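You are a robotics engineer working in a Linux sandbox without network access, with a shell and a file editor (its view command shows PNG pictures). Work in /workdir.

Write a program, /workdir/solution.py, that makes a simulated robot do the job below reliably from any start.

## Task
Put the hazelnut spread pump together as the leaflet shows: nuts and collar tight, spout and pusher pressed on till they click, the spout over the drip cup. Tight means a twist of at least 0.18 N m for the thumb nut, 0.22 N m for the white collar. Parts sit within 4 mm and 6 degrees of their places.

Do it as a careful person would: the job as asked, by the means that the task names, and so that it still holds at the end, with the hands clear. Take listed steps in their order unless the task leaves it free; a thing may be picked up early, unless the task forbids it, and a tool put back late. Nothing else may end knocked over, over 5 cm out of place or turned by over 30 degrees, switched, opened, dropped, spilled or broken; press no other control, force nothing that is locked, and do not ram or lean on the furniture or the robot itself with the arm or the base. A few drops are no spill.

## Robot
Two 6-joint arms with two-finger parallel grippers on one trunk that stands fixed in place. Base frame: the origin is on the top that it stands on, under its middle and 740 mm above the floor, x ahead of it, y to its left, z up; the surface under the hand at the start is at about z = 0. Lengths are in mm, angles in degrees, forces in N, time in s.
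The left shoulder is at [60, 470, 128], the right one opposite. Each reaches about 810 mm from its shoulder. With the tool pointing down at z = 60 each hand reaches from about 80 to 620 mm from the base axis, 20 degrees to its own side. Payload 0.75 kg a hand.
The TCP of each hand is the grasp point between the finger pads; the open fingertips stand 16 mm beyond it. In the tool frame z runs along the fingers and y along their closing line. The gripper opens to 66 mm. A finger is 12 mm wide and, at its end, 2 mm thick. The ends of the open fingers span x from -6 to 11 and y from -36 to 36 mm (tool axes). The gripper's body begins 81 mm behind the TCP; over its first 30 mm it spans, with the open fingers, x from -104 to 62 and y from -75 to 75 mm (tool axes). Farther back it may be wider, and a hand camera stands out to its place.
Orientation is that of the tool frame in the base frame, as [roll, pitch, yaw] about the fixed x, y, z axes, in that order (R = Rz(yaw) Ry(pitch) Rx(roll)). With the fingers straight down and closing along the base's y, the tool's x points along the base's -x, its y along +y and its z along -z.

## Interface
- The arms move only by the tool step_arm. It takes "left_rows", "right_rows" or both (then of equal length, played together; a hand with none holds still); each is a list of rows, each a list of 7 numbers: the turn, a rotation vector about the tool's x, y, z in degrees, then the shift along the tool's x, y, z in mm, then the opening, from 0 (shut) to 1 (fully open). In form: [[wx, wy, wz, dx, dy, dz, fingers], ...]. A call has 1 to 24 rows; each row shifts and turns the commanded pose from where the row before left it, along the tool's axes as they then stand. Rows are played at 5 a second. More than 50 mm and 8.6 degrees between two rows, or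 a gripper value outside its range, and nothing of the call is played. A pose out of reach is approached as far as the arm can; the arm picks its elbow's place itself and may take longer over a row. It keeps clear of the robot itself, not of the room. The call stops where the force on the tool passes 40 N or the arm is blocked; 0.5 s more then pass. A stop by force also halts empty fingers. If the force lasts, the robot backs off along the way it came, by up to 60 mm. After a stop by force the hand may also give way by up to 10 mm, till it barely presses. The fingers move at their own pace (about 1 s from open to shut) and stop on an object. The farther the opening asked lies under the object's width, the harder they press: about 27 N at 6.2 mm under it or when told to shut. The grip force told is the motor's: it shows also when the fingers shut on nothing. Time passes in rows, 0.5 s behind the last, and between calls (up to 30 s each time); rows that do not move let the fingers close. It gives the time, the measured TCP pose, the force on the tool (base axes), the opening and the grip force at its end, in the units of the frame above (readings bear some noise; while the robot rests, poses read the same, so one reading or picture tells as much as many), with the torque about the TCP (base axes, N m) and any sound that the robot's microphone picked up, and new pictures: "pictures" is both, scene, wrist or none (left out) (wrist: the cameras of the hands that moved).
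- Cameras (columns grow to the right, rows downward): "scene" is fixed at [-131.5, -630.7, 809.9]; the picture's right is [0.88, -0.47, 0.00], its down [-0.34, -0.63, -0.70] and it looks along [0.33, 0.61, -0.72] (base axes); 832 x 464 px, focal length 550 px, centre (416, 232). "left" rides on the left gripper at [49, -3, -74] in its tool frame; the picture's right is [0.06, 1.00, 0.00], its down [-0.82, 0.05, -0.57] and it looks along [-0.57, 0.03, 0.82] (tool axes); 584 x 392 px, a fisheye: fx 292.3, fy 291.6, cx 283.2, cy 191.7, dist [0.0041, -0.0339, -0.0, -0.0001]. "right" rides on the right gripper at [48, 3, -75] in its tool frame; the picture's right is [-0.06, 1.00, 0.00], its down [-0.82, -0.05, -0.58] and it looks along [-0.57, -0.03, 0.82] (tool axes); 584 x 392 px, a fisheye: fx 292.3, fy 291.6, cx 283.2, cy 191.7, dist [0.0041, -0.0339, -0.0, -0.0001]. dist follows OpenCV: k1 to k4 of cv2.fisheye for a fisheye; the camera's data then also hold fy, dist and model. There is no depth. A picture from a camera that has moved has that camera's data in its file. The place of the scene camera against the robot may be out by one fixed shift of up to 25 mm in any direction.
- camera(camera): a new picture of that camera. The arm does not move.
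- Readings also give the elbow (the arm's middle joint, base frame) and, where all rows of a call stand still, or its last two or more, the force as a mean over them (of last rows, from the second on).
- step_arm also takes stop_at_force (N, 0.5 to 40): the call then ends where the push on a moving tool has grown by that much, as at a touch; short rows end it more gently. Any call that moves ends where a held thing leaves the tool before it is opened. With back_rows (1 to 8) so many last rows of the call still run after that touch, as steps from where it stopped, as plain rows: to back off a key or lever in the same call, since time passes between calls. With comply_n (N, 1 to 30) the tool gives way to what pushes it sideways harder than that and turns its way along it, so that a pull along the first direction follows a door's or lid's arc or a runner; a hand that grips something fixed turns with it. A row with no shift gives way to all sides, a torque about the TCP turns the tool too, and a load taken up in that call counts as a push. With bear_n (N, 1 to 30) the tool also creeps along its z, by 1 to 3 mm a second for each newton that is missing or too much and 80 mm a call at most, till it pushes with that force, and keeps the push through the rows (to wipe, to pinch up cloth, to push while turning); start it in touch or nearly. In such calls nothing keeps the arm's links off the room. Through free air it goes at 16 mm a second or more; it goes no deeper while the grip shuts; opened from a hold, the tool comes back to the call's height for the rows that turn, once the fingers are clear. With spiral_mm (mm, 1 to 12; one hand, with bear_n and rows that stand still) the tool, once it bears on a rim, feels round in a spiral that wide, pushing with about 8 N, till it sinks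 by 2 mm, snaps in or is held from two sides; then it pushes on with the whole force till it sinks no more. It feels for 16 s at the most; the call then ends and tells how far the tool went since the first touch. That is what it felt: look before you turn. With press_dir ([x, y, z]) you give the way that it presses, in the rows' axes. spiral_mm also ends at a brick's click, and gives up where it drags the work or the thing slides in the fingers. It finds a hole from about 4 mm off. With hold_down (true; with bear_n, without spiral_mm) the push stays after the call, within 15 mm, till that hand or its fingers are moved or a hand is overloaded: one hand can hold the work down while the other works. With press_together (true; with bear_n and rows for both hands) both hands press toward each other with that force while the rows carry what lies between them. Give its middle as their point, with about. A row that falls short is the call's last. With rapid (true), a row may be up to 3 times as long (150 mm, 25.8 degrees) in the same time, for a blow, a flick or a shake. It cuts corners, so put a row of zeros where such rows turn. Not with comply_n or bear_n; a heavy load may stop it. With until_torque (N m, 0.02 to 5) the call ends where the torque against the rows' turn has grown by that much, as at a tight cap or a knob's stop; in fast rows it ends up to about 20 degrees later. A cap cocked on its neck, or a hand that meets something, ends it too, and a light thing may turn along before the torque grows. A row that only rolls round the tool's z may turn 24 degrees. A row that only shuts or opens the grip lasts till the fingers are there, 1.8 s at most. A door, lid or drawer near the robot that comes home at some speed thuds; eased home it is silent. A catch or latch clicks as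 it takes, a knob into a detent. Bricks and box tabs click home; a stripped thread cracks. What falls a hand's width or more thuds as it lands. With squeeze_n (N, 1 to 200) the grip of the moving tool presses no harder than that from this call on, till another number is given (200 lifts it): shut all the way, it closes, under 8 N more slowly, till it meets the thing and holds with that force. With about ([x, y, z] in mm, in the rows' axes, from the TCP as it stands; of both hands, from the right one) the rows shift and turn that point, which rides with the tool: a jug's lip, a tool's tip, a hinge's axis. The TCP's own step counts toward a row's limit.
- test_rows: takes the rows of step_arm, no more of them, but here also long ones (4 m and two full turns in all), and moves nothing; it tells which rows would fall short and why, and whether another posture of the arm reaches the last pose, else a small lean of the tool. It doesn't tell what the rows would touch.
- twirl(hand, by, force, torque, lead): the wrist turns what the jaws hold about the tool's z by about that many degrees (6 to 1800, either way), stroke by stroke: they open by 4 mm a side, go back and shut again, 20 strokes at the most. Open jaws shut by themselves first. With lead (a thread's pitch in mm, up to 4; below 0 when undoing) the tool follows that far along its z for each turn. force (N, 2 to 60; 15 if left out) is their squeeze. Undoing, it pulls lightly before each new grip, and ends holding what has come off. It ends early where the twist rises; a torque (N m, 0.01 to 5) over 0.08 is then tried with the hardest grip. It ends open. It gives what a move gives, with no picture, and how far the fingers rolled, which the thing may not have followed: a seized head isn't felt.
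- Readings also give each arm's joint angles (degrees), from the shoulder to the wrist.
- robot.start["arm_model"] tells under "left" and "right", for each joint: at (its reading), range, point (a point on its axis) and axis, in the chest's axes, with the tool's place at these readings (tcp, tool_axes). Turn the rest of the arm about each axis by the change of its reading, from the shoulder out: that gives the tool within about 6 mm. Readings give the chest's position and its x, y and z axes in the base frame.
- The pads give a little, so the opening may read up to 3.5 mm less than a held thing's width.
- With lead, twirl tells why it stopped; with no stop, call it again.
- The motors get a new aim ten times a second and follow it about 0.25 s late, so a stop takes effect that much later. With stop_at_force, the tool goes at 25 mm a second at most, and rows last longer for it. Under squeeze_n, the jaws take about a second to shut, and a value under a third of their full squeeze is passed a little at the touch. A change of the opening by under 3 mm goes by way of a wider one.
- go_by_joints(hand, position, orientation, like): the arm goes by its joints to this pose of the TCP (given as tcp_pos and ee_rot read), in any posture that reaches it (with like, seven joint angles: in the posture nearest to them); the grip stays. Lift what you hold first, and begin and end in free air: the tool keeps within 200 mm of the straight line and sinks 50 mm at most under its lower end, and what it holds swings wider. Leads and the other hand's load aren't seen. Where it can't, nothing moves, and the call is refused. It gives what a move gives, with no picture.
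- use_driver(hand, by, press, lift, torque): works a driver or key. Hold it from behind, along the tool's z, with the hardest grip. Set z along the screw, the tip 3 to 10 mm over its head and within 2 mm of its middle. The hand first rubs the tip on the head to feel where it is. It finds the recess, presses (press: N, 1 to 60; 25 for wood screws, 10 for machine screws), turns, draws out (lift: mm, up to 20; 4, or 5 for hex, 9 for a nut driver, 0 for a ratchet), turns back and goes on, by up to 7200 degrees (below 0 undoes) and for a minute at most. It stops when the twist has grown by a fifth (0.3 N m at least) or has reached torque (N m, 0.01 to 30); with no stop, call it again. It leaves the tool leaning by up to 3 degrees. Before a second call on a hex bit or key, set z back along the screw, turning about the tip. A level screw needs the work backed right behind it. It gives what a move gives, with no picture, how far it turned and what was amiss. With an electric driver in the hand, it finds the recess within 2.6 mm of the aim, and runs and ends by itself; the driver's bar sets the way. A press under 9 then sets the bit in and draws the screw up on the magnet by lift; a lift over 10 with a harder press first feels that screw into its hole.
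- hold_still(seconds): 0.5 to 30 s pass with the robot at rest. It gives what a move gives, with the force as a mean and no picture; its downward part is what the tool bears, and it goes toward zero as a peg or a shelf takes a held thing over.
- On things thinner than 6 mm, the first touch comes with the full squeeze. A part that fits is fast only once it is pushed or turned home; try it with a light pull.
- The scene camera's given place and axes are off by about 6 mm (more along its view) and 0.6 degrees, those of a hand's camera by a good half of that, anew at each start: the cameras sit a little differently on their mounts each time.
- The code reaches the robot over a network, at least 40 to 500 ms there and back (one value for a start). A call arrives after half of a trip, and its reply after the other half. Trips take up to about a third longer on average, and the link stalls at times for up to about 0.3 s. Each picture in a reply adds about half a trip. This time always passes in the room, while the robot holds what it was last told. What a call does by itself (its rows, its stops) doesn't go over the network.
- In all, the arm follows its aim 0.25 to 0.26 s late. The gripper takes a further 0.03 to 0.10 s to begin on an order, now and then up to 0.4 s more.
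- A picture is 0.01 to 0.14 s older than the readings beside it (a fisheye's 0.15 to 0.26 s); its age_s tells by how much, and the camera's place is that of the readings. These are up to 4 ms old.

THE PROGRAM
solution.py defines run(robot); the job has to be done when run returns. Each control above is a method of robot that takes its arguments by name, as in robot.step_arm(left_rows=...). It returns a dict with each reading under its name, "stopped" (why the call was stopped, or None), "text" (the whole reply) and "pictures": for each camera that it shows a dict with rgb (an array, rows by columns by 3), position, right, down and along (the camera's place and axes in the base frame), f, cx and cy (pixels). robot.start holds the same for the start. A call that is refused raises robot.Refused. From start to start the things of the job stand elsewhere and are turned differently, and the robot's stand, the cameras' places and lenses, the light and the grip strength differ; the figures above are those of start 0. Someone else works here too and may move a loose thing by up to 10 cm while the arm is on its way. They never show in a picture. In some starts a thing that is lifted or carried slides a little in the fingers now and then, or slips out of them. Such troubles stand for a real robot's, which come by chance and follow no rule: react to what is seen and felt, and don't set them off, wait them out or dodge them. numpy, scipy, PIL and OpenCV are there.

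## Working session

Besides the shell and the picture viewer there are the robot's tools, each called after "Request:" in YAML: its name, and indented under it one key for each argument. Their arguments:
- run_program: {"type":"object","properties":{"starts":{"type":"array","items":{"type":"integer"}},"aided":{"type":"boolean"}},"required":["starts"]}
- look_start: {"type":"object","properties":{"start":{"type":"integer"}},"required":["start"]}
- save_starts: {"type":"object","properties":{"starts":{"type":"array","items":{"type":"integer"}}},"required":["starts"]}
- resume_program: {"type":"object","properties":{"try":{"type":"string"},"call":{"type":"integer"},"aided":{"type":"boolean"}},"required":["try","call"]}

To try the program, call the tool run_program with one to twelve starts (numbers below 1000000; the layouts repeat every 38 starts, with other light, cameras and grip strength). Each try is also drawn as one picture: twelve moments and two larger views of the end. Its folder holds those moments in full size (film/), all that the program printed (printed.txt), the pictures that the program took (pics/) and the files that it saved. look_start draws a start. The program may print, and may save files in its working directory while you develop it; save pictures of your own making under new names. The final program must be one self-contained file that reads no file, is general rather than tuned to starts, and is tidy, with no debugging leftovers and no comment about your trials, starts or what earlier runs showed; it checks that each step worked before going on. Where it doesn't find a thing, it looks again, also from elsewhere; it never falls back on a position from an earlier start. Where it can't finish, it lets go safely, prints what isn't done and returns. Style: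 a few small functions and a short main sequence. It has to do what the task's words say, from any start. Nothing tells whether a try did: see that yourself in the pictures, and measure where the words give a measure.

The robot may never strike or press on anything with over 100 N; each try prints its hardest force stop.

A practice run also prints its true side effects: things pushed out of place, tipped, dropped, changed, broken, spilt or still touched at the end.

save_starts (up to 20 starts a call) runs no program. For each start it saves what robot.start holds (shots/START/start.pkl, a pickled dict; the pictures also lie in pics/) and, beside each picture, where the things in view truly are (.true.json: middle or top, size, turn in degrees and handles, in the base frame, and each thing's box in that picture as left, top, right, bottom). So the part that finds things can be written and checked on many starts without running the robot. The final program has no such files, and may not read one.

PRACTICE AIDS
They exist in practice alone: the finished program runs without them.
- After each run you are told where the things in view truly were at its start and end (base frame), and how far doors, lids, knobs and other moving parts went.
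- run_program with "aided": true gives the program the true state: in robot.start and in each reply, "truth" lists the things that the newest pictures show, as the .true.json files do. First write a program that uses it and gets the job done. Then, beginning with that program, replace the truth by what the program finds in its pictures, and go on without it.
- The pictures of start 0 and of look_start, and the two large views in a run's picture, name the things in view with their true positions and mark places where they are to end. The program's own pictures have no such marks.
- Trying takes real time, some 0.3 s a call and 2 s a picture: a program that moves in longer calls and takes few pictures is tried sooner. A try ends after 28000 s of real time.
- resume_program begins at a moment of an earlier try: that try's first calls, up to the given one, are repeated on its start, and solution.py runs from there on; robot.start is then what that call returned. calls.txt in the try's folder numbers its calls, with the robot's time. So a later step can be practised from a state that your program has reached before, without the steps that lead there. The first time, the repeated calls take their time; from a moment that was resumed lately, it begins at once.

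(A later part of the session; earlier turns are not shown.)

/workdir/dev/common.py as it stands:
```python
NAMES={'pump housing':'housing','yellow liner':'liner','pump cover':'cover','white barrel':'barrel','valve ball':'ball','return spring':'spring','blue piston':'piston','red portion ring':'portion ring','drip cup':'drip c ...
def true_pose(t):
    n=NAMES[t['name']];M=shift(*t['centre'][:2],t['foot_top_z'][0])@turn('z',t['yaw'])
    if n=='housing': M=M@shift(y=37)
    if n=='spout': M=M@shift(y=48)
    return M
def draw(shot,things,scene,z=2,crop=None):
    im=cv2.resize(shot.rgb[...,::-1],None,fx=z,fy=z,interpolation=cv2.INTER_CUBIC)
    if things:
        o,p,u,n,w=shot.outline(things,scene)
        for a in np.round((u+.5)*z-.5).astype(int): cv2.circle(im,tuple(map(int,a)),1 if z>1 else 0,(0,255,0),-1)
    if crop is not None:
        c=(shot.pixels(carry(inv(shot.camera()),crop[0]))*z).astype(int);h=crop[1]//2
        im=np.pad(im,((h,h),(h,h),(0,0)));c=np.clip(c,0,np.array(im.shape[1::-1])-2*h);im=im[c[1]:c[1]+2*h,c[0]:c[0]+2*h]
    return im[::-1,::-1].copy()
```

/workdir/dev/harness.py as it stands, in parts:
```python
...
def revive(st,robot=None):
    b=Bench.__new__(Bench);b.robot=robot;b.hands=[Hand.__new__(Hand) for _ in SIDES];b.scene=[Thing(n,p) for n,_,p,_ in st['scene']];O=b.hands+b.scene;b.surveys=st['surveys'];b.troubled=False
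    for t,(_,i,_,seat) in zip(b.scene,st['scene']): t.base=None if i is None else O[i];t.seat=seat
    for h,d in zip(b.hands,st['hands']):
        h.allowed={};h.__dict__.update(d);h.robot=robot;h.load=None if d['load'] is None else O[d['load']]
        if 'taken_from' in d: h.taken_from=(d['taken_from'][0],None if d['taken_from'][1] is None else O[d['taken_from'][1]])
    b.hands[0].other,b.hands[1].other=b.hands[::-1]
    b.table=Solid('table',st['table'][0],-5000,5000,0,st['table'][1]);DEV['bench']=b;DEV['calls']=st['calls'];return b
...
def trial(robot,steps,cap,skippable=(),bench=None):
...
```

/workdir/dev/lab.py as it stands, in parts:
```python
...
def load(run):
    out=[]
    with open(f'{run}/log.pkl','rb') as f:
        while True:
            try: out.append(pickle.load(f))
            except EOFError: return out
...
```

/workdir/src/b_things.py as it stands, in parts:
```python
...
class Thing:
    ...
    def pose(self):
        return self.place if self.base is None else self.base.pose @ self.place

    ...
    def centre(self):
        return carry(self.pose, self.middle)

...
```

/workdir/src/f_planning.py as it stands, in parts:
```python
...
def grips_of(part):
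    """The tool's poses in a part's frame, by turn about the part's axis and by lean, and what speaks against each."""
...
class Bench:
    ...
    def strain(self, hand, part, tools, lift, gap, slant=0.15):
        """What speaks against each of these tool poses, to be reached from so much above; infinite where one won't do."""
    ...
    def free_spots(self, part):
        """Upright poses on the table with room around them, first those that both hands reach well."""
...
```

```bash
cd /workdir; cat src/e_hand.py; cat dev/harness.py
```

```text
# ---------------------------------------------------------------- moving a hand

WIDEST, FARTHEST, OVER_ALL = 66, 595, 170
SLACK = 3.2  # how far the shoulder may hang behind its aim at most
STIFFNESS = np.array([4, 4, 4, 1.5, 1.5, 1.5])  # N m a degree
REST = np.array([15.0, -25, 95, 5, 120, -45])
GRIP_POINT, WRIST_POINT = shift(1, 0, 8), (0, 0, -WRIST)
BODY_BALLS = np.array([(x, y, -98, 26) for x in (0, -20) for y in (-60, -30, 0, 30, 60)] + [(x, 0, -106, 28) for x in (-40, -62, -84)]
                      + [(48, 0, -86, 24), (0, 0, -135, 48), (0, 0, -185, 48)])


def swung(pose, pivot, point, way):
    """A pose turned about a pivot so that a point (both in its own frame) goes a short way."""
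    pivot, point = carry(pose, [pivot, point])
    arm = point - pivot
    return shift(*pivot) @ as_pose([*np.degrees(np.cross(arm, way) / (arm @ arm)), 0, 0, 0]) @ shift(*-pivot) @ pose


def blend(start, end, shares):
    """Poses on the straight way from one pose to another."""
    poses = start @ as_pose(np.outer(shares, as_steps(inv(start) @ end) * (1, 1, 1, 0, 0, 0)))
    poses[:, :3, 3] += np.outer(shares, end[:3, 3] - start[:3, 3])
    return poses


def rows_needed(start, end, pace):
    steps = as_steps(inv(start) @ end)
    return max(norm(steps[:3]) / 8, norm(steps[3:]) / pace)


def finger_balls(gap):
    """Balls (x, y, z and radius in the tool's frame) along the outer edges of the fingers."""
    back, across, side = grid([0, 9, 20, 33, 47, 60, 73], [0, 0.5, 1], [1, -1])
    x = (1 - across) * (-2.4 - 0.36 * back) + across * (7.5 + 0.28 * back)
    return np.c_[x, side * (gap / 2 + 1.3 + 0.43 * back), 15.7 - back, back / 9]


class Hand(Arm):
    """An arm that moves. It is sent to a goal (joint angles) plus a bias that makes up for the joints' give."""

    def __init__(self, robot, name):
        super().__init__(name, robot.start)
        self.robot, self.other, self.load, self.opening, self.clicks = robot, self, None, WIDEST, 0
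        self.aim, self.allowed = self.reading(), {}
        self.start_anew()

    @property
    def pose(self):
        return self.tool()

    def meant(self):
        return self.tool(self.goal)

    def push(self):
        """How hard the hand bears down, beyond the joints' friction."""
        return self.reply.get(self.name + "_mean force", self.reply[self.name + "_ft_force"])[2] - 3.5

    def twist(self):
        """The torque against a right-hand turn about the tool's z, beyond the joint's friction."""
        return -np.dot(self.reply[self.name + "_ft_torque"], self.reading()[:3, 2]) - 0.05

    def spans(self, part):
        width = GRIPS[part.name].width
        return max(width - 4, 0.9) < self.gap() < width + 5

    def holds(self):
        return self.load is not None and self.spans(self.load)

    def call(self, control, **arguments):
        self.reply = self.other.reply = getattr(self.robot, control)(**arguments)
        self.clicks += bool(re.search("heard.*(click|snap)", self.reply["text"]))

    def start_anew(self):
        """Goes on from where the hand is, with a bias that keeps it from hanging below its goal."""
        self.goal, self.bias, self.slack = self.joints(), np.array([0, -SLACK, 0, 0, 0, 0]), SLACK

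    def fix_aim(self):
        """Gives the arm its commanded pose outright, as rows only change it. To be done in free air."""
        aim = links(self.side, self.goal + self.bias)[2]
        angles = Rotation.from_matrix(aim[:3, :3]).as_euler("xyz", degrees=True)
        with contextlib.suppress(self.robot.Refused):
            self.call("go_by_joints", hand=self.name, position=aim[:3, 3].tolist(), orientation=angles.tolist(),
                      like=self.reply[self.name + "_joint angles"])
            self.aim = aim

    def send(self, steps, still, **options):
        """Plays steps; tells whether they got to the end or were stopped by the torque asked for."""
        rows = [[*map(float, step), self.opening / WIDEST] for step in steps + [np.zeros(6)] * still]
        for first in range(0, len(rows), 24):
            self.call("step_arm", **{self.name + "_rows": rows[first:first + 24]}, **options)
            if why := self.reply["stopped"]:
                self.aim, self.other.aim, self.goal = self.reading(), self.other.reading(), self.joints()
                if "torque" not in why:
                    raise Trouble(why)
                self.play([self.goal], still=0)
                return False
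            if "would meet" in self.reply["text"]:
                self.aim, self.goal = self.reading(), self.joints()
                raise Trouble("the arm comes too near the robot itself")
        return True

    def may_reach(self, pose, gap):
        """Whether the robot lets the hand come down to a pose; close to the arm's own foot, it is asked."""
        out, key = (pose[:3, 3] - self.shoulder) * (1, 1, 0), pose.round(2).tobytes()
        if norm(out) < 200 and key not in self.allowed:
            above, there = self.solve(raised(shift(*-unit(out)) @ pose, np.array([150, 0])))[0]
            path = [self.aim, *links(self.side, np.vstack([np.linspace(self.goal, above, 12)[1:], there]))[2]]
            rows = [[*map(float, as_steps(inv(a) @ b)), gap / WIDEST] for a, b in zip(path, path[1:])]
            answer = self.robot.test_rows(**{self.name + "_rows": rows})["text"]
            note("    ask", norm(out), np.degrees(np.arcsin(pose[:2, 2] @ unit(out)[:2])), np.degrees(np.arcsin(pose[:2, 1] @ unit(out)[:2])), answer[:150])  # dev
            self.allowed[key] = not re.search("no clear posture|would meet", answer)
        return self.allowed.get(key, True)

    def play(self, path, still=2):
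        """Takes the joints along a path."""
        steps = []
        for self.goal in path:
            aim = links(self.side, self.goal + self.bias)[2]
            for pose in blend(self.aim, aim, np.linspace(0, 1, int(rows_needed(self.aim, aim, 48) / 1.03) + 2)[1:]):
                steps.append(as_steps(inv(self.aim) @ pose))
                self.aim = pose
        self.send(steps, still)

    def roll(self, by, pace=24, still=1, **options):
        """Turns the last joint alone."""
        count = int(abs(by) / pace) + 1
        self.goal, self.aim = self.goal - (0, 0, 0, 0, 0, self.side * by), self.aim @ turn("z", by)
        return self.send([(0, 0, by / count, 0, 0, 0)] * count, still, **options)

    def grip(self, opening, squeeze=200):
        self.opening = min(opening, WIDEST)
        self.send([], 1, squeeze_n=squeeze)

    def arc(self, start, end):
        """A path on which all joints turn evenly."""
        rough = self.tool(np.linspace(start, end, 9))
        count = max(sum(rows_needed(a, b, 40) for a, b in zip(rough, rough[1:])), abs(end - start).max() / 7)
        return np.linspace(start, end, int(count * 1.1) + 2)[1:]

    def rise(self, pose, height, pace=30):
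        """A path straight up from a pose, as far as that is within reach and the elbow does not swing far back."""
        poses = raised(pose, np.linspace(0, height, int(height / pace) + 2))
        wrist = poses[:, :3, 3] - WRIST * poses[:, :3, 2] - self.shoulder
        nearest, farthest = np.sqrt(np.maximum([FOREARM**2 - (wrist[:, 2] - 290) ** 2, (FARTHEST + 4) ** 2 - wrist[:, 2] ** 2], 0))
        out = norm(wrist[:, :2], axis=1)
        poses[:, :2, 3] += unit(wrist[:, :2]) * (np.clip(out, nearest - 100, farthest) - out)[:, None]
        return np.clip(self.solve(poses)[0], *(JOINT_RANGE + (2, -2)).T)

    def ease(self):
        """Stops bearing on anything, and stays where it is."""
        self.bias = np.array([0, -1.2, -0.3, 0, 0, 0])
        self.play([self.joints()], still=1)

    def lift(self, height):
        self.start_anew()
        self.play(self.rise(self.pose, height, 14)[1:], still=3)

    def nudge(self, pose, tip, drop, gain, force=0):
        """Goes so far down, or bears down so much harder. With a gain, it also makes up for the error of the tip (a point
        in the tool's frame) sideways from a pose; as the large joints stick, the wrist alone does that for the last mm."""
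        now, here = self.joints(), self.pose
        level = raised(pose, (carry(here, tip) - carry(pose, tip))[2])
        off = (carry(here, WRIST_POINT) - carry(level, WRIST_POINT)) * (1, 1, 0)
        level = swung(level, tip, WRIST_POINT, unit(off) * min(norm(off), 2.5))
        end = self.solve(raised(blend(here, level, [gain])[0], -drop))[0]
        levers = (carry(here, tip) - carry(self.tool(now + np.eye(6)), [tip])[:, 0])[:, 2] / np.radians(1000)
        self.bias = np.clip(self.bias + self.goal - now + force * levers / STIFFNESS, -5, 5)
        if abs(end[1] - now[1]) > 0.1 and self.push() < 3:
            self.bias[1] = min(self.bias[1], -self.slack) if end[1] < now[1] else max(self.bias[1], -0.8)
        self.play(np.linspace(now, end, int(rows_needed(here, self.tool(end), 7)) + 2)[1:])
        if self.joints()[1] < now[1] - 0.1:
            self.slack = (self.joints() - self.goal - self.bias)[1]

    def settle(self, pose, tips=GRIP_POINT[None, :3, 3], near=0.5):
        """Comes down to a pose in steps, till the tips (points in the tool's frame) are there."""
        lowest, highest = -2 - near, 2.5 * near
        for count in range(24):
            miss = carry(self.pose, tips) - carry(pose, tips)
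            aside, above = norm(miss[:, :2], axis=1).max(), miss[:, 2].mean()
            note("      settle", count, miss.mean(0), as_steps(inv(pose) @ self.pose)[:3], self.joints() - self.goal - self.bias, self.push(), quiet=True)  # dev
            if self.push() > 12:
                raise Trouble("the hand meets something")
            if aside < near * (1 + count / 8) and lowest < above < highest:
                return note("settled", count, aside, above, as_steps(inv(pose) @ self.pose)[:3])  # dev
                return
            drop = max(0.7 * above, above - 8, 2) if above > highest else min(above, -4) if above < lowest else 0
            self.nudge(pose, tips.mean(0), drop, 1 if drop > 6 else 0.7)
        if aside > 4 * near or abs(above) > 4:
            raise Trouble("the hand does not come to rest at its place")

    def look(self):
        return Shot(self, self.robot.camera(camera=self.name)["pictures"][self.name])
"""Runs the src modules with logging (development only)."""
import sys,glob,pickle,time,os,traceback,hashlib,resource
sys.path.insert(0,'/workdir/dev')
for f in sorted(glob.glob('/workdir/src/*.py')): exec(compile(open(f).read(),f,'exec'))
from lab import Log,load
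exec(open('/workdir/dev/common.py').read())
cv2.setNumThreads(1)
np.set_printoptions(precision=1,suppress=True,linewidth=250,legacy='1.25')
LOG=[];DEV=dict(n=0,bench=None,calls=0,truth=[],t=0,cap=1e9,out=None,states=None,fresh=0)
class TimeUp(BaseException): pass
def say(*a):
    if DEV['out'] is None: DEV['out']=open('log.txt','w')
    print(*a,file=DEV['out'],flush=True)
class Rec(Log):
    def __getattr__(s,n):
        g=Log.__getattr__(s,n)
        def f(**kw):
            if DEV['t']>DEV['cap']: raise TimeUp
            try: r=g(**kw)
            except s.Refused as e: say('   REFUSED',n,e);raise
            DEV['calls']+=1;DEV['t']=r.get('time',DEV['t'])
            if r.get('truth'): DEV['truth']=r['truth']
            ex=[l for l in r['text'].split('\n') if l and not l.startswith(('left_','right_','chest','time','truth','stopped','stops so','head pan')) and 'stops so far' not in l and 'allow a turn' not in l]
            if ex and n not in('camera','test_rows') or 'click' in r['text']: say('   TEXT',DEV['calls'],n,ex)
            if r.get('stopped'): say('   STOP',DEV['calls'],r['stopped'][:150])
            return r
        return f
def state(b):
    idx={id(o):i for i,o in enumerate(b.hands+b.scene)}
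    return dict(calls=DEV['calls'],table=b.table and (b.table.size,b.table.place),surveys=b.surveys,
      hands=[{k:(idx.get(id(v)) if k=='load' else (v[0],idx.get(id(v[1]))) if k=='taken_from' else {a:c for a,c in v.items() if a not in('pictures','truth')} if k=='reply' else v) for k,v in h.__dict__.items() if k not in('robot','other')} for h in b.hands],
      scene=[(t.name,idx.get(id(t.base)),t.place,t.seat) for t in b.scene])
def note(*a,shot=None,things=(),parts=False,quiet=False):
    a=[round(float(x),2) if isinstance(x,(float,np.floating)) else x for x in a];b=DEV['bench']
    if shot is not None:
        DEV['n']+=1;a=[f"<{DEV['n']}>"]+a;im=draw(shot,list(things),b.scene);cv2.imwrite(f"n{DEV['n']:03d}.jpg",im,[1,90])
        if DEV['states'] is None: DEV['states']=open('states.pkl','wb')
        pickle.dump(dict(state(b),n=DEV['n'],call=shot.call,hand=shot.arm.name,joints=shot.joints,gap=shot.gap,error=shot.error,truth=DEV['truth'],tag=a[1]),DEV['states']);DEV['states'].flush()
        if parts: a.append(' '.join(f"{t.name[:4]}:{match(t,[shot],b.scene):.2f}" for t in things[1:]))
    for t in things[-1:]: a.append(true_note(t))
    say(f"[{DEV['calls']} {DEV['t']:.0f}]",*a)
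_look=Hand.look
def look(s): x=_look(s);x.call=DEV['calls'];return x
Hand.look=look
def true_note(t):
    T=[x for x in DEV['truth'] if NAMES.get(x['name'])==t.name]
    if not T: return ''
    x=min(T,key=lambda x:norm(x['centre']-t.centre()));H=[h for h in DEV['truth'] if 'housing' in h['name']];B=DEV['bench'].housing
    if H and norm((t.centre()-B.pose[:3,3])[:2])<150 and (t.base is not None):
        Hp=true_pose(H[0]);return f"| mine {carry(inv(B.pose),t.centre())} t{np.degrees(np.arccos(min(1,t.pose[2,2]))):.1f} true {carry(inv(Hp),x['centre'])} t{x['tilt']} y{(x['yaw']-H[0]['yaw']+180)%360-180:.0f} {x['foot_top_z']}"
    return f"| mine-true {t.centre()-x['centre']} t{np.degrees(np.arccos(min(1,t.pose[2,2]))):.1f}/{x['tilt']}"
def save(bench,name): pickle.dump(state(bench),open(name,'wb'));say('saved',name,'at call',DEV['calls'])
def revive(st,robot=None):
    b=Bench.__new__(Bench);b.robot=robot;b.hands=[Hand.__new__(Hand) for _ in SIDES];b.scene=[Thing(n,p) for n,_,p,_ in st['scene']];O=b.hands+b.scene;b.surveys=st['surveys'];b.troubled=False
    for t,(_,i,_,seat) in zip(b.scene,st['scene']): t.base=None if i is None else O[i];t.seat=seat
    for h,d in zip(b.hands,st['hands']):
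        h.allowed={};h.__dict__.update(d);h.robot=robot;h.load=None if d['load'] is None else O[d['load']]
        if 'taken_from' in d: h.taken_from=(d['taken_from'][0],None if d['taken_from'][1] is None else O[d['taken_from'][1]])
    b.hands[0].other,b.hands[1].other=b.hands[::-1]
    b.table=Solid('table',st['table'][0],-5000,5000,0,st['table'][1]);DEV['bench']=b;DEV['calls']=st['calls'];return b
def restore(robot,name): return revive(pickle.load(open(name,'rb')),robot)
def trial(robot,steps,cap,skippable=(),bench=None):
    robot=Rec(robot);DEV['cap']=cap;out=[];t0=time.time()
    if bench: b=restore(robot,bench)
    else: DEV['bench']=b=Bench(robot)
    try:
        if not bench:
            assert persist(survey,b);save(b,'survey.pkl')
        for i in steps:
            t=DEV['t'];ok=persist(do_step,b,STEPS[i]);out.append(f"{STEPS[i].name[:4]}{'' if ok else ' FAIL'} {DEV['t']-t:.0f}");save(b,f'step{i}.pkl')
            if not ok:
                persist(clear_hands,b)
                if i not in skippable: break
        persist(clear_hands,b)
    except TimeUp: out.append('TIME UP')
    except Exception: say(traceback.format_exc());out.append('CRASH '+traceback.format_exc()[-300:])
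    print(' | '.join(out),f"| sim {DEV['t']:.0f} real {time.time()-t0:.0f} cpu {time.process_time():.0f} rss {resource.getrusage(0).ru_maxrss//1024}")
def drop_test(robot,cap):
    robot=Rec(robot);DEV['cap']=cap;DEV['bench']=b=Bench(robot);out=[]
    def ends(st): return b.housing.pose@shift(*st.spot,SEATS[st.name]+st.end),max(st.entry-st.end,0)+20
    def drop(b,st):
        if b.troubled: clear_hands(b);return
        part=b.named(st.name)[-1 if st.spot[0]<0 else 0];m=choose_move(b,st,part)
        if m.cost>5.5: m=min(m,b.choose_grip(part,part.pose,part.pose,45),key=lambda m:m.cost)
        if m.hand is None: return
        note('== drop',st.name,m.cost);h=m.hand;take(b,h,part,m.grip);h.load=None;part.put(NOWHERE)
        h.grip(h.gap()+4);h.call('hold_still',seconds=1);let_go(h)
    def right(b,st,part):
        if b.troubled: clear_hands(b);return
        f=b.choose_ferry(part,*ends(st));note('== right',st.name,f.cost,f.hand and np.degrees(np.arcsin(-f.grip[2,0])),'direct',choose_move(b,st,part).cost,things=[part])
        if f.hand is None: out.append(st.name[:4]+' nohand');return
        take(b,f.hand,part,f.grip);set_down(b,f.hand,f.end);x=f.hand.look();note('  after',match(part,[x],b.scene),shot=x,things=[part]);out.append(st.name[:4]+' set')
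    try:
        assert persist(survey,b);save(b,'survey.pkl')
        for st in STEPS[::-1]: persist(drop,b,st)
        clear_hands(b);save(b,'dropped.pkl');find_things(b,look_over_table(b));save(b,'found.pkl')
        for st in STEPS:
            part=b.named(st.name)[-1 if st.spot[0]<0 else 0]
            if part.pose[2,2]<.5 and st.name!='ball': persist(right,b,st,part)
        persist(clear_hands,b)
    except TimeUp: out.append('TIME UP')
    except Exception: say(traceback.format_exc());out.append('CRASH '+traceback.format_exc()[-300:])
    print(' | '.join(out),f"| sim {DEV['t']:.0f}")
```

```bash
cd /workdir; cat src/d_finding.py; cat dev/t_lying.py dev/env.py
```

```text
# ---------------------------------------------------------------- measuring and finding

ON_TABLE, UNDER_HAND = (0.01, 0.01, 30, 30, 30, 0.01), (0.01, 0.01, 30, 30, 30, 0.6)
CAMERA_SLACK = (0.04, 0.04, 0.04, 0.2, 0.2, 0.2)
RIGID = (0.001,) * 6
CELL, LEVELS = 4, (4, 12, 22, 45, 75, 105, 180)
LYING = {name: [turn("x", 90)] for name in ("liner", "thumb nut", "spring", "collar", "portion ring")} | {
    "barrel": [turn("x", 87.4)], "piston": [turn("x", 94.8)], "spout": turn("x", 4.8) @ turn("y", [90, -90])}


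def edge_terms(shot, things, scene, pivots, moved, spread):
    """How far the edges in a shot lie from those of the things, and how that changes with steps about the pivots."""
    owners, points, pixels, normals, weights = shot.outline(things, scene)
    way, sharp = nearest_edges(shot.slopes(FINE), pixels, normals, spread)
    slope = ((shot.pixels(points + 0.01 * np.eye(3)[:, None]) - pixels) * normals).sum(2).T * 100
    columns = []
    for back, signs in zip([*inv(pivots) @ shot.camera(), np.eye(4)], moved + [[-1] * len(things)]):
        along = slope @ back[:3, :3].T * np.array(signs)[owners, None]
        columns += [np.radians(np.cross(carry(back, points), along)), along]
    return np.hstack(columns), way, weights * sharp


def fit(shots, scene, loose, slack=RIGID, passes=(4, 2.5, 1.5, 1, 1)):
    """Moves the loose things (thing, pivot, spread of its six steps) till their edges lie on those in the shots.
    The cameras move too, within their slack (six spreads, or the covariance of all their steps)."""
    movers, pivots, spreads = map(list, zip(*loose))
    things = [t for t in scene if any(t.rides_on(m) for m in movers)]
    moved = [[t.rides_on(m) for t in things] for m in movers]
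    starts, errors = [(m.place, m.place @ inv(m.pose)) for m in movers], [s.error for s in shots]
    frames = np.array(pivots + [s.camera() for s in shots])
    slack = slack if np.ndim(slack) == 2 else np.diag(np.tile(slack, len(shots)) ** 2)
    prior = block_diag(np.diag(np.concatenate(spreads) ** -2.0), inv(slack))
    steps, shared = np.zeros(len(prior)), 6 * len(movers)
    for spread in passes:
        terms, change = [edge_terms(shot, things, scene, pivots, moved, spread) for shot in shots], np.zeros(len(prior))
        for _ in range(3):
            firmness, pull = prior.copy(), -prior @ steps
            for k, (slope, way, weights) in enumerate(terms):
                own = np.r_[:shared, shared + 6 * k + np.arange(6)]
                weighted = slope.T * weights / (1 + ((way - slope @ change[own]) / (0.5 * spread + 0.1)) ** 2) ** 2
                firmness[np.ix_(own, own)] += weighted @ slope
                pull[own] += weighted @ way
            change = np.linalg.solve(firmness, pull)
        steps += change
        moves = about(frames, as_pose(steps.reshape(-1, 6)))
        for mover, (place, to_base), move in zip(movers, starts, moves):
            mover.place = about(to_base, move) @ place
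        for shot, error, move in zip(shots, errors, moves[len(movers):]):
            shot.error = move @ error


def recalibrate(arms, shots, scene, things):
    """Corrects the arms' errors so that these things, of known size, stand on the table in all shots."""
    errors = np.concatenate([arm.errors for arm in arms])
    changed = [cameras_with(errors + e, arms, shots) for e in np.eye(24) * 0.01]
    back = inv(cameras_with(errors, arms, shots))
    effects = np.array([as_steps(back @ cameras).ravel() for cameras in changed]) * 100
    slack = effects.T * ERROR_SPREAD**2 @ effects + np.diag(np.tile(CAMERA_SLACK, len(shots)) ** 2)
    fit(shots, scene, [(thing, shift(*thing.centre()), ON_TABLE) for thing in things], slack, (3, 2, 1.5, 1))
    steps = as_steps(back @ cameras_with(errors, arms, shots)).ravel()
    for shot in shots:
        shot.error = np.eye(4)
    cameras_with(errors + ERROR_SPREAD**2 * (effects @ np.linalg.solve(slack, steps)), arms, shots)


def slide(thing, shots, scene, moves):
    """Moves the thing by that one of the moves which puts its edges on the most contrast."""
    merit = np.zeros(len(moves))
    for shot in shots:
        _, points, _, normals, weights = shot.outline([t for t in scene if t.rides_on(thing)], scene)
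        few = slice(None, None, 1 + len(points) // 150)
        pixels = shot.pixels(carry(about(inv(shot.camera()), moves), points[few]))
        sharp = contrast(shot.slopes(COARSE), pixels, normals[few])
        merit += (sharp / (sharp + 2) * lookup(shot.clear, pixels)) @ weights[few] * few.step
    thing.put(moves[merit.argmax()] @ thing.pose, thing.base)


def match(thing, shots, scene, trust=0):
    """The share of the thing's edges that the shots show where they should be; with trust, few edges tell little."""
    found, total = trust / 2, trust + 5
    for shot in shots:
        _, _, pixels, normals, weights = shot.outline([t for t in scene if t.rides_on(thing)], scene)
        way, sharp = nearest_edges(shot.slopes(FINE), pixels, normals, 1)
        found, total = found + (weights * np.sqrt(sharp) * np.exp(-way**2 / 2)).sum(), total + weights.sum()
    return found / total


def best_views(shots, point, count):
    """The shots that show a point from nearest."""
    def distance(shot):
        local = carry(inv(shot.camera()), point)
        return norm(local) + 500 * (lookup(shot.clear, shot.pixels(local[None]))[0] == 0)
    return sorted(shots, key=distance)[:count]


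class Plan:
    """How many of the shots show each colour at the spots of level planes over the table, the known things apart."""

    def __init__(self, shots, known):
        self.shots, self.shares, pictures = shots, {}, [shot.colours_beside(known) for shot in shots]
        self.spots = x, y = np.mgrid[-200:860:CELL, -720:720:CELL]
        for level in LEVELS:
            spots, counts = np.float32(np.dstack([x, y, 0 * x + level, 0 * x + 1])), np.zeros((len(COLOURS) + 1, x.size))
            for shot, picture in zip(shots, pictures):
                points = cv2.transform(spots, inv(shot.camera())[:3])
                colours = cv2.remap(picture, np.float32(shot.pixels(points)), None, cv2.INTER_NEAREST)
                counts[colours.ravel(), np.arange(x.size)] += (np.einsum("ijk,ijk->ij", points, points).ravel() / 300**2) ** -1.5
            self.shares[level] = dict(zip(COLOURS, np.float32(counts[1:] / (counts[1:].sum(0) + 0.02)).reshape(-1, *x.shape)))

    def table(self):
        """The table top, as a flat box."""
        bare = cv2.morphologyEx(np.uint8(self.shares[LEVELS[0]]["table"] > 0.6), cv2.MORPH_OPEN, np.ones((7, 7)))
        _, patches, sizes, _ = cv2.connectedComponentsWithStats(bare)
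        middle, size, angle = cv2.minAreaRect(np.float32(self.spots[:, patches == 1 + sizes[1:, -1].argmax()].T))
        return Solid("table", (size[0] / 2, size[1] / 2), -5000, 5000, 0, shift(*middle) @ turn("z", angle))

    def likeness(self, thing, stride):
        """For each shift of the thing from the origin: how far it has its colours there, and table around it."""
        reach = int(thing.radius / CELL / stride) + 4
        x, y = CELL * stride * np.mgrid[-reach:reach + 1, -reach:reach + 1]
        top, footprint, inside, around, areas = carry(thing.pose, thing.hull)[:, 2].max(), np.inf, [], [], []

        def mean(share, mask):
            return cv2.filter2D(share[::stride, ::stride], -1, np.float32(mask / mask.sum()), borderType=cv2.BORDER_CONSTANT)

        for level in [level for level in LEVELS if level < top + 1]:
            points, shares = np.dstack([x, y, 0 * x + level]), self.shares[level]
            distances = np.array([s.distance(carry(inv(thing.pose @ s.place), points)) for s in thing.coloured])
            footprint = np.minimum(footprint, distances.min(0))
            for colour in {s.colour for s, d in zip(thing.coloured, distances) if d.min() < stride}:
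                cut = distances[[s.colour == colour for s in thing.coloured]].min(0) < stride
                plain = colour in ("light", "dark")
                share = (0.5 * shares[colour] + 0.5 * (shares["light"] + shares["dark"])) if plain else shares[colour]
                inside.append(np.log(mean(share, cut) + 0.01))
                around.append(mean(shares["table"], abs(footprint - 9) < 5))
                areas.append(cut.sum() * (1 if plain else 4))
        return np.exp(2 * np.average(inside, 0, areas)) * (np.average(around, 0, areas) + 0.05)

    def guesses(self, thing, tilt):
        """Poses of the thing with that tilt and their likeness, the likeliest first."""
        found, rest, stride = [], thing.resting(tilt), 1 + int(thing.radius / 90)
        for yaw in [0] if thing.round and tilt[2, 2] == 1 else np.arange(0, 360, 7.5 if thing.radius > 50 else 15):
            thing.put(turn("z", yaw) @ rest)
            likeness = self.likeness(thing, stride)
            peaks = np.argwhere((likeness == cv2.dilate(likeness, np.ones((7, 7)))) & (likeness > 0.03))
            found += [(likeness[i, j], shift(*self.spots[:, i * stride, j * stride]) @ thing.pose) for i, j in peaks]
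        return sorted(found, key=lambda guess: -guess[0])


def sideways(reach):
    return shift(*grid(*[np.linspace(-reach, reach, 15)] * 2))


def refit(thing, shots, scene, reach, spread=ON_TABLE):
    """Fits a thing on the table to the shots, within some reach of where it is; gives how well it matches."""
    thing.lay_down()
    start, fits, coiled = thing.pose, [], thing.name == "spring" and len(shots) < 3
    for spin in range(0, 360, 60 if coiled else 360):
        thing.put(start @ turn("z", spin))
        slide(thing, shots, scene, sideways(reach))
        fit(shots, scene, [(thing, shift(*thing.centre()), spread)], passes=(4, 2.5, 1.5, 1))
        fits.append((match(thing, shots, scene), thing.pose))
    merit, thing.place = max(fits, key=lambda f: f[0])
    if coiled:
        thing.unspin(start)
    return merit


def has_room(thing, scene, table):
    """Whether the thing, where it is, lies on the table and within no other thing."""
    hull = carry(thing.pose, thing.hull[::7])
    core = hull.mean(0) + (hull - hull.mean(0)) * np.resize([1, 0.1, 0.4, 0.7], len(hull))[:, None]
    return (np.mean(table.distance(carry(inv(table.place), hull)) > -12) < 0.35
            and all(np.mean(t.distance(core) < 1) < 0.12 for t in scene if not t.rides_on(thing)))


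def find(thing, plan, scene, table):
    """Puts the thing where colours and edges speak most for it; gives how well they do."""
    best = (0, thing.pose)
    for tilt in [np.eye(4), *LYING.get(thing.name, [])]:
        tried, first = [], 0
        for likeness, pose in plan.guesses(thing, tilt):
            if len(tried) > 5 or likeness < 0.45 * first:
                break
            thing.put(pose)
            hull = carry(pose, thing.hull[::7])
            if any(norm(hull - h, axis=1).mean() < 0.3 * thing.radius + 8 for h in tried) or not has_room(thing, scene, table):
                continue
            tried, first = tried + [hull], first or likeness
            merit = refit(thing, best_views(plan.shots, thing.centre(), 7), scene, 8 + thing.radius / 6)
            merit *= has_room(thing, scene, table) * 0.65 ** sum(norm(thing.centre() - spot) < 15 for spot in thing.missed_at)
            LOG.append((thing.name, tilt, likeness, merit, thing.pose))  # dev
            best = max(best, (merit * likeness**0.5, thing.pose), key=lambda b: b[0])
        if best[0] > 0.33 and tilt[2, 2] == 1:
            break
    thing.put(best[1])
    return best[0]
exec(open('/workdir/dev/harness.py').read())
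def note(*a,**k): pass
class R:
    def test_rows(s,**k): return dict(text='ok')
b=revive(pickle.load(open('/workdir/runs/033_start127/step10.pkl','rb')),R())
for st in STEPS:
    if st.name not in LYING or st.spot[0]<0: continue
    part=b.named(st.name)[0];old=part.base,part.place;res=[]
    for spot in [(300,-250),(450,250),(200,200),(520,-300)]:
        for yaw in (0,70,140,210,280):
            part.put(shift(*spot)@turn('z',yaw)@part.resting(LYING[st.name][0]));f=b.choose_ferry(part,b.housing.pose@shift(*st.spot,230),20)
            res.append(f"{f.cost:.0f}/{np.degrees(np.arcsin(-f.grip[2,0])):.0f}" if f.hand else '-')
    part.base,part.place=old;print(st.name,' '.join(res),flush=True)
import sys,glob,pickle,time,os
sys.path.insert(0,'/workdir/dev')
for f in sorted(glob.glob('/workdir/src/*.py')): exec(compile(open(f).read(),f,'exec'))
from lab import load
from mont import mont
from truth import things as truths
np.set_printoptions(precision=2,suppress=True,linewidth=200)
SURVEYS={s:f'/workdir/runs/014_start{s}' for s in (0,1,6,8,19,27,36)}|{s:f'/workdir/runs/015_start{s}' for s in (2,3,10,29,37)}
def shots_of(run,arms=None):
    L=load(run);arms=arms or [Arm(h,L[0][2]) for h in SIDES];S=[]
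    for n,kw,r in L[1:]:
        for a in arms:
            if 'time' in r: a.reply=r
            if a.name in r.get('pictures',{}): S.append(Shot(a,r['pictures'][a.name]));S[-1].truth=r.get('truth')
    return arms,S
exec(open('/workdir/dev/common.py').read())
def note(*a,**k): pass
LOG=[]
def true_scene(s):
    return [Thing(NAMES[t['name']],true_pose(t)) for t in truths(s) if t['name'] in NAMES and NAMES[t['name']] in SHAPES and t['tilt']<5]
def surveyed(s):
    arms,S=shots_of(SURVEYS[s])
    for a,(e,m) in zip(arms,pickle.load(open(SURVEYS[s]+'/cal.pkl','rb'))): a.errors,a.sighted=e,m
    for x in S: x.mask_fingers()
    for a in arms: a.table_tint=table_tint([x for x in S if x.arm is a])
    return arms,S
_t0=truths
def truths(s):
    if s not in SURVEYS: return _t0(s)
    f=SURVEYS[s]+'/truth.pkl'
    if not os.path.exists(f):
        T={(t['name'],tuple(t['centre'])):t for t in _t0(s)}
        for n,kw,r in load(SURVEYS[s]):
            for t in r.get('truth',[]):
                if not any(k[0]==t['name'] and norm(np.array(k[1])-t['centre'])<5 for k in T): T[(t['name'],tuple(t['centre']))]=t
        pickle.dump(list(T.values()),open(f,'wb'))
    return pickle.load(open(f,'rb'))
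def survey_of(name):
    run='/workdir/runs/'+name.replace('_','_start');f=run+'/svy.pkl'
    if not os.path.exists(f): pickle.dump(load(run)[:75],open(f,'wb'))
    L=pickle.load(open(f,'rb'));arms=[Arm(h,L[0][2]) for h in SIDES];S=[];T={}
    for n,kw,r in L[1:]:
        for a in arms:
            if 'time' in r: a.reply=r
            if a.name in r.get('pictures',{}) and len(S)<26:
                S.append(Shot(a,r['pictures'][a.name]))
                for t in r.get('truth',[]): T[(t['name'],tuple(np.round(np.array(t['centre'])/8)))]=t
    st=pickle.load(open(run+'/survey.pkl','rb'))
    for a,d in zip(arms,st['hands']): a.errors,a.sighted,a.table_tint=d['errors'].copy(),d['sighted'],d['table_tint']
    for x in S: x.mask_fingers()
    return arms,S,[Thing(n,p) for n,b,p,_ in st['scene'] if b is None],Solid('table',st['table'][0],-5000,5000,0,st['table'][1]),list(T.values())
def states(run):
    f=open(run+'/states.pkl','rb')
    while True:
        try: yield pickle.load(f)
        except EOFError: return
```

```bash
cd /workdir/dev; cat > t_why.py <<'E'
exec(open('/workdir/dev/harness.py').read())
def note(*a,**k): pass
class R:
    def test_rows(s,**k): return dict(text='ok')
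for s in sys.argv[1:]:
    b=revive(pickle.load(open(f'/workdir/runs/034_start{s}/found.pkl','rb')),R())
    for part in b.scene:
        if part.name in LYING and part.pose[2,2]<.5 and part.pose[2,3]>-100:
            grips,cost=grips_of(part);w=GRIPS[part.name].width;op=min(w+APPROACH_GAP,WIDEST);out=[]
            for h in b.hands:
                t=cost+b.strain(h,part,part.pose@grips,45,op);ok=np.isfinite(t)
                leans=sorted({int(LEANS[j][0]) for j in np.nonzero(ok)[1]})
                sc=b.scene;b.scene=[part];t2=cost+b.strain(h,part,part.pose@grips,45,op);b.scene=sc
                l2=sorted({int(LEANS[j][0]) for j in np.nonzero(np.isfinite(t2))[1]})
                out.append(f"{h.name[0]} {leans} free{l2}")
            print(s,part.name,part.centre()[:2].round(),'axis',round(np.degrees(np.arctan2(part.pose[1,2],part.pose[0,2]))),*out,'spots',len(list(b.free_spots(part))),flush=True)
E
OMP_NUM_THREADS=1 python3 t_why.py 0 1 2 3 5 7 8 11 14 16 17 20 2>&1 | tail -50
```

```text
0 barrel [ 173. -178.] axis -34 l [] free[] r [-48, -40, 48, 60, 75, 90] free[-48, -40, -32, 40, 48, 60, 75, 90] spots 23
0 piston [120. -99.] axis 77 l [60, 75, 90] free[60, 75, 90] r [60, 75, 90] free[60, 75, 90] spots 31
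0 spring [ 290. -406.] axis 180 l [] free[] r [90] free[75, 90] spots 31
1 barrel [ 518. -154.] axis 35 l [] free[] r [] free[] spots 33
1 portion ring [ 332. -431.] axis 47 l [] free[] r [-48, -40, -32, 48, 60, 75, 90] free[-48, -40, -32, 48, 60, 75, 90] spots 38
1 piston [ 568. -293.] axis 7 l [] free[] r [] free[] spots 38
2 barrel [ 555. -256.] axis 35 l [] free[] r [] free[] spots 34
2 portion ring [ 360. -491.] axis -118 l [] free[] r [75, 90] free[75, 90] spots 43
2 piston [428. -94.] axis 72 l [] free[] r [] free[90] spots 44
2 spout [ 145. -238.] axis -165 l [] free[] r [] free[-48, -40, -32, 48] spots 78
3 piston [333.  44.] axis 144 l [] free[60, 75, 90] r [] free[] spots 33
3 spout [ 129. -281.] axis -90 l [] free[] r [] free[] spots 54
5 barrel [ 292. -104.] axis 39 l [] free[] r [] free[75, 90] spots 32
5 portion ring [ 340. -289.] axis -44 l [] free[] r [90] free[-48, -40, -32, 48, 60, 75, 90] spots 39
5 piston [ 486. -386.] axis 42 l [] free[] r [60, 75, 90] free[60, 75, 90] spots 40
5 spout [ 530. -295.] axis -146 l [] free[] r [] free[] spots 24
5 spring [ 208. -258.] axis -141 l [] free[] r [75, 90] free[75, 90] spots 41
7 barrel [ 427. -169.] axis 46 l [] free[] r [75, 90] free[75, 90] spots 34
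7 portion ring [ 205. -253.] axis 58 l [] free[] r [48, 60, 75, 90] free[48, 60, 75, 90] spots 39
7 piston [ 331. -223.] axis 23 l [] free[] r [60, 75, 90] free[60, 75, 90] spots 39
7 spout [ 258. -478.] axis -51 l [] free[] r [-48, -40, -32, 48] free[-48, -40, -32, 48] spots 66
8 barrel [257. -30.] axis 33 l [] free[-48, -40, -32, 40, 48, 60, 75, 90] r [] free[75, 90] spots 34
8 spring [ 588. -150.] axis -29 l [] free[] r [] free[] spots 40
11 barrel [ 525. -224.] axis 115 l [] free[] r [90] free[-48, -40, -32, 40, 48, 60, 75, 90] spots 28
11 piston [ 359. -395.] axis 35 l [] free[] r [90] free[60, 75, 90] spots 36
14 piston [471.  11.] axis 154 l [] free[60, 75, 90] r [] free[] spots 36
16 barrel [ 356. -402.] axis -22 l [] free[] r [-48, -40, -32, 40, 48, 60, 75, 90] free[-48, -40, -32, 40, 48, 60, 75, 90] spots 30
16 piston [ 293. -214.] axis 77 l [] free[] r [] free[60, 75, 90] spots 37
17 barrel [ 337. -193.] axis 11 l [] free[] r [] free[-48, 48, 60, 75, 90] spots 30
17 piston [ 368. -391.] axis 23 l [] free[] r [] free[60, 75, 90] spots 41
17 spout [ 383. -263.] axis -164 l [] free[] r [] free[-48, -40, 48] spots 48
20 barrel [ 312. -210.] axis 16 l [] free[] r [60, 75, 90] free[-48, -40, 40, 48, 60, 75, 90] spots 31
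20 portion ring [ 306. -253.] axis 103 l [] free[-32] r [75, 90] free[-48, -40, -32, 48, 60, 75, 90] spots 37
20 piston [ 458. -332.] axis 23 l [] free[] r [60, 75, 90] free[60, 75, 90] spots 38
```

```bash
cd /workdir; cat > solution.py <<'E'
exec(open('/workdir/dev/harness.py').read())
def run(robot): trial(robot,range(13),2300,(0,1,3,4,6,7,10))
E
cp -r src dev/src035; df -h . | tail -1
```

```text
/dev/vda        252G   12G   70G  15% /
```

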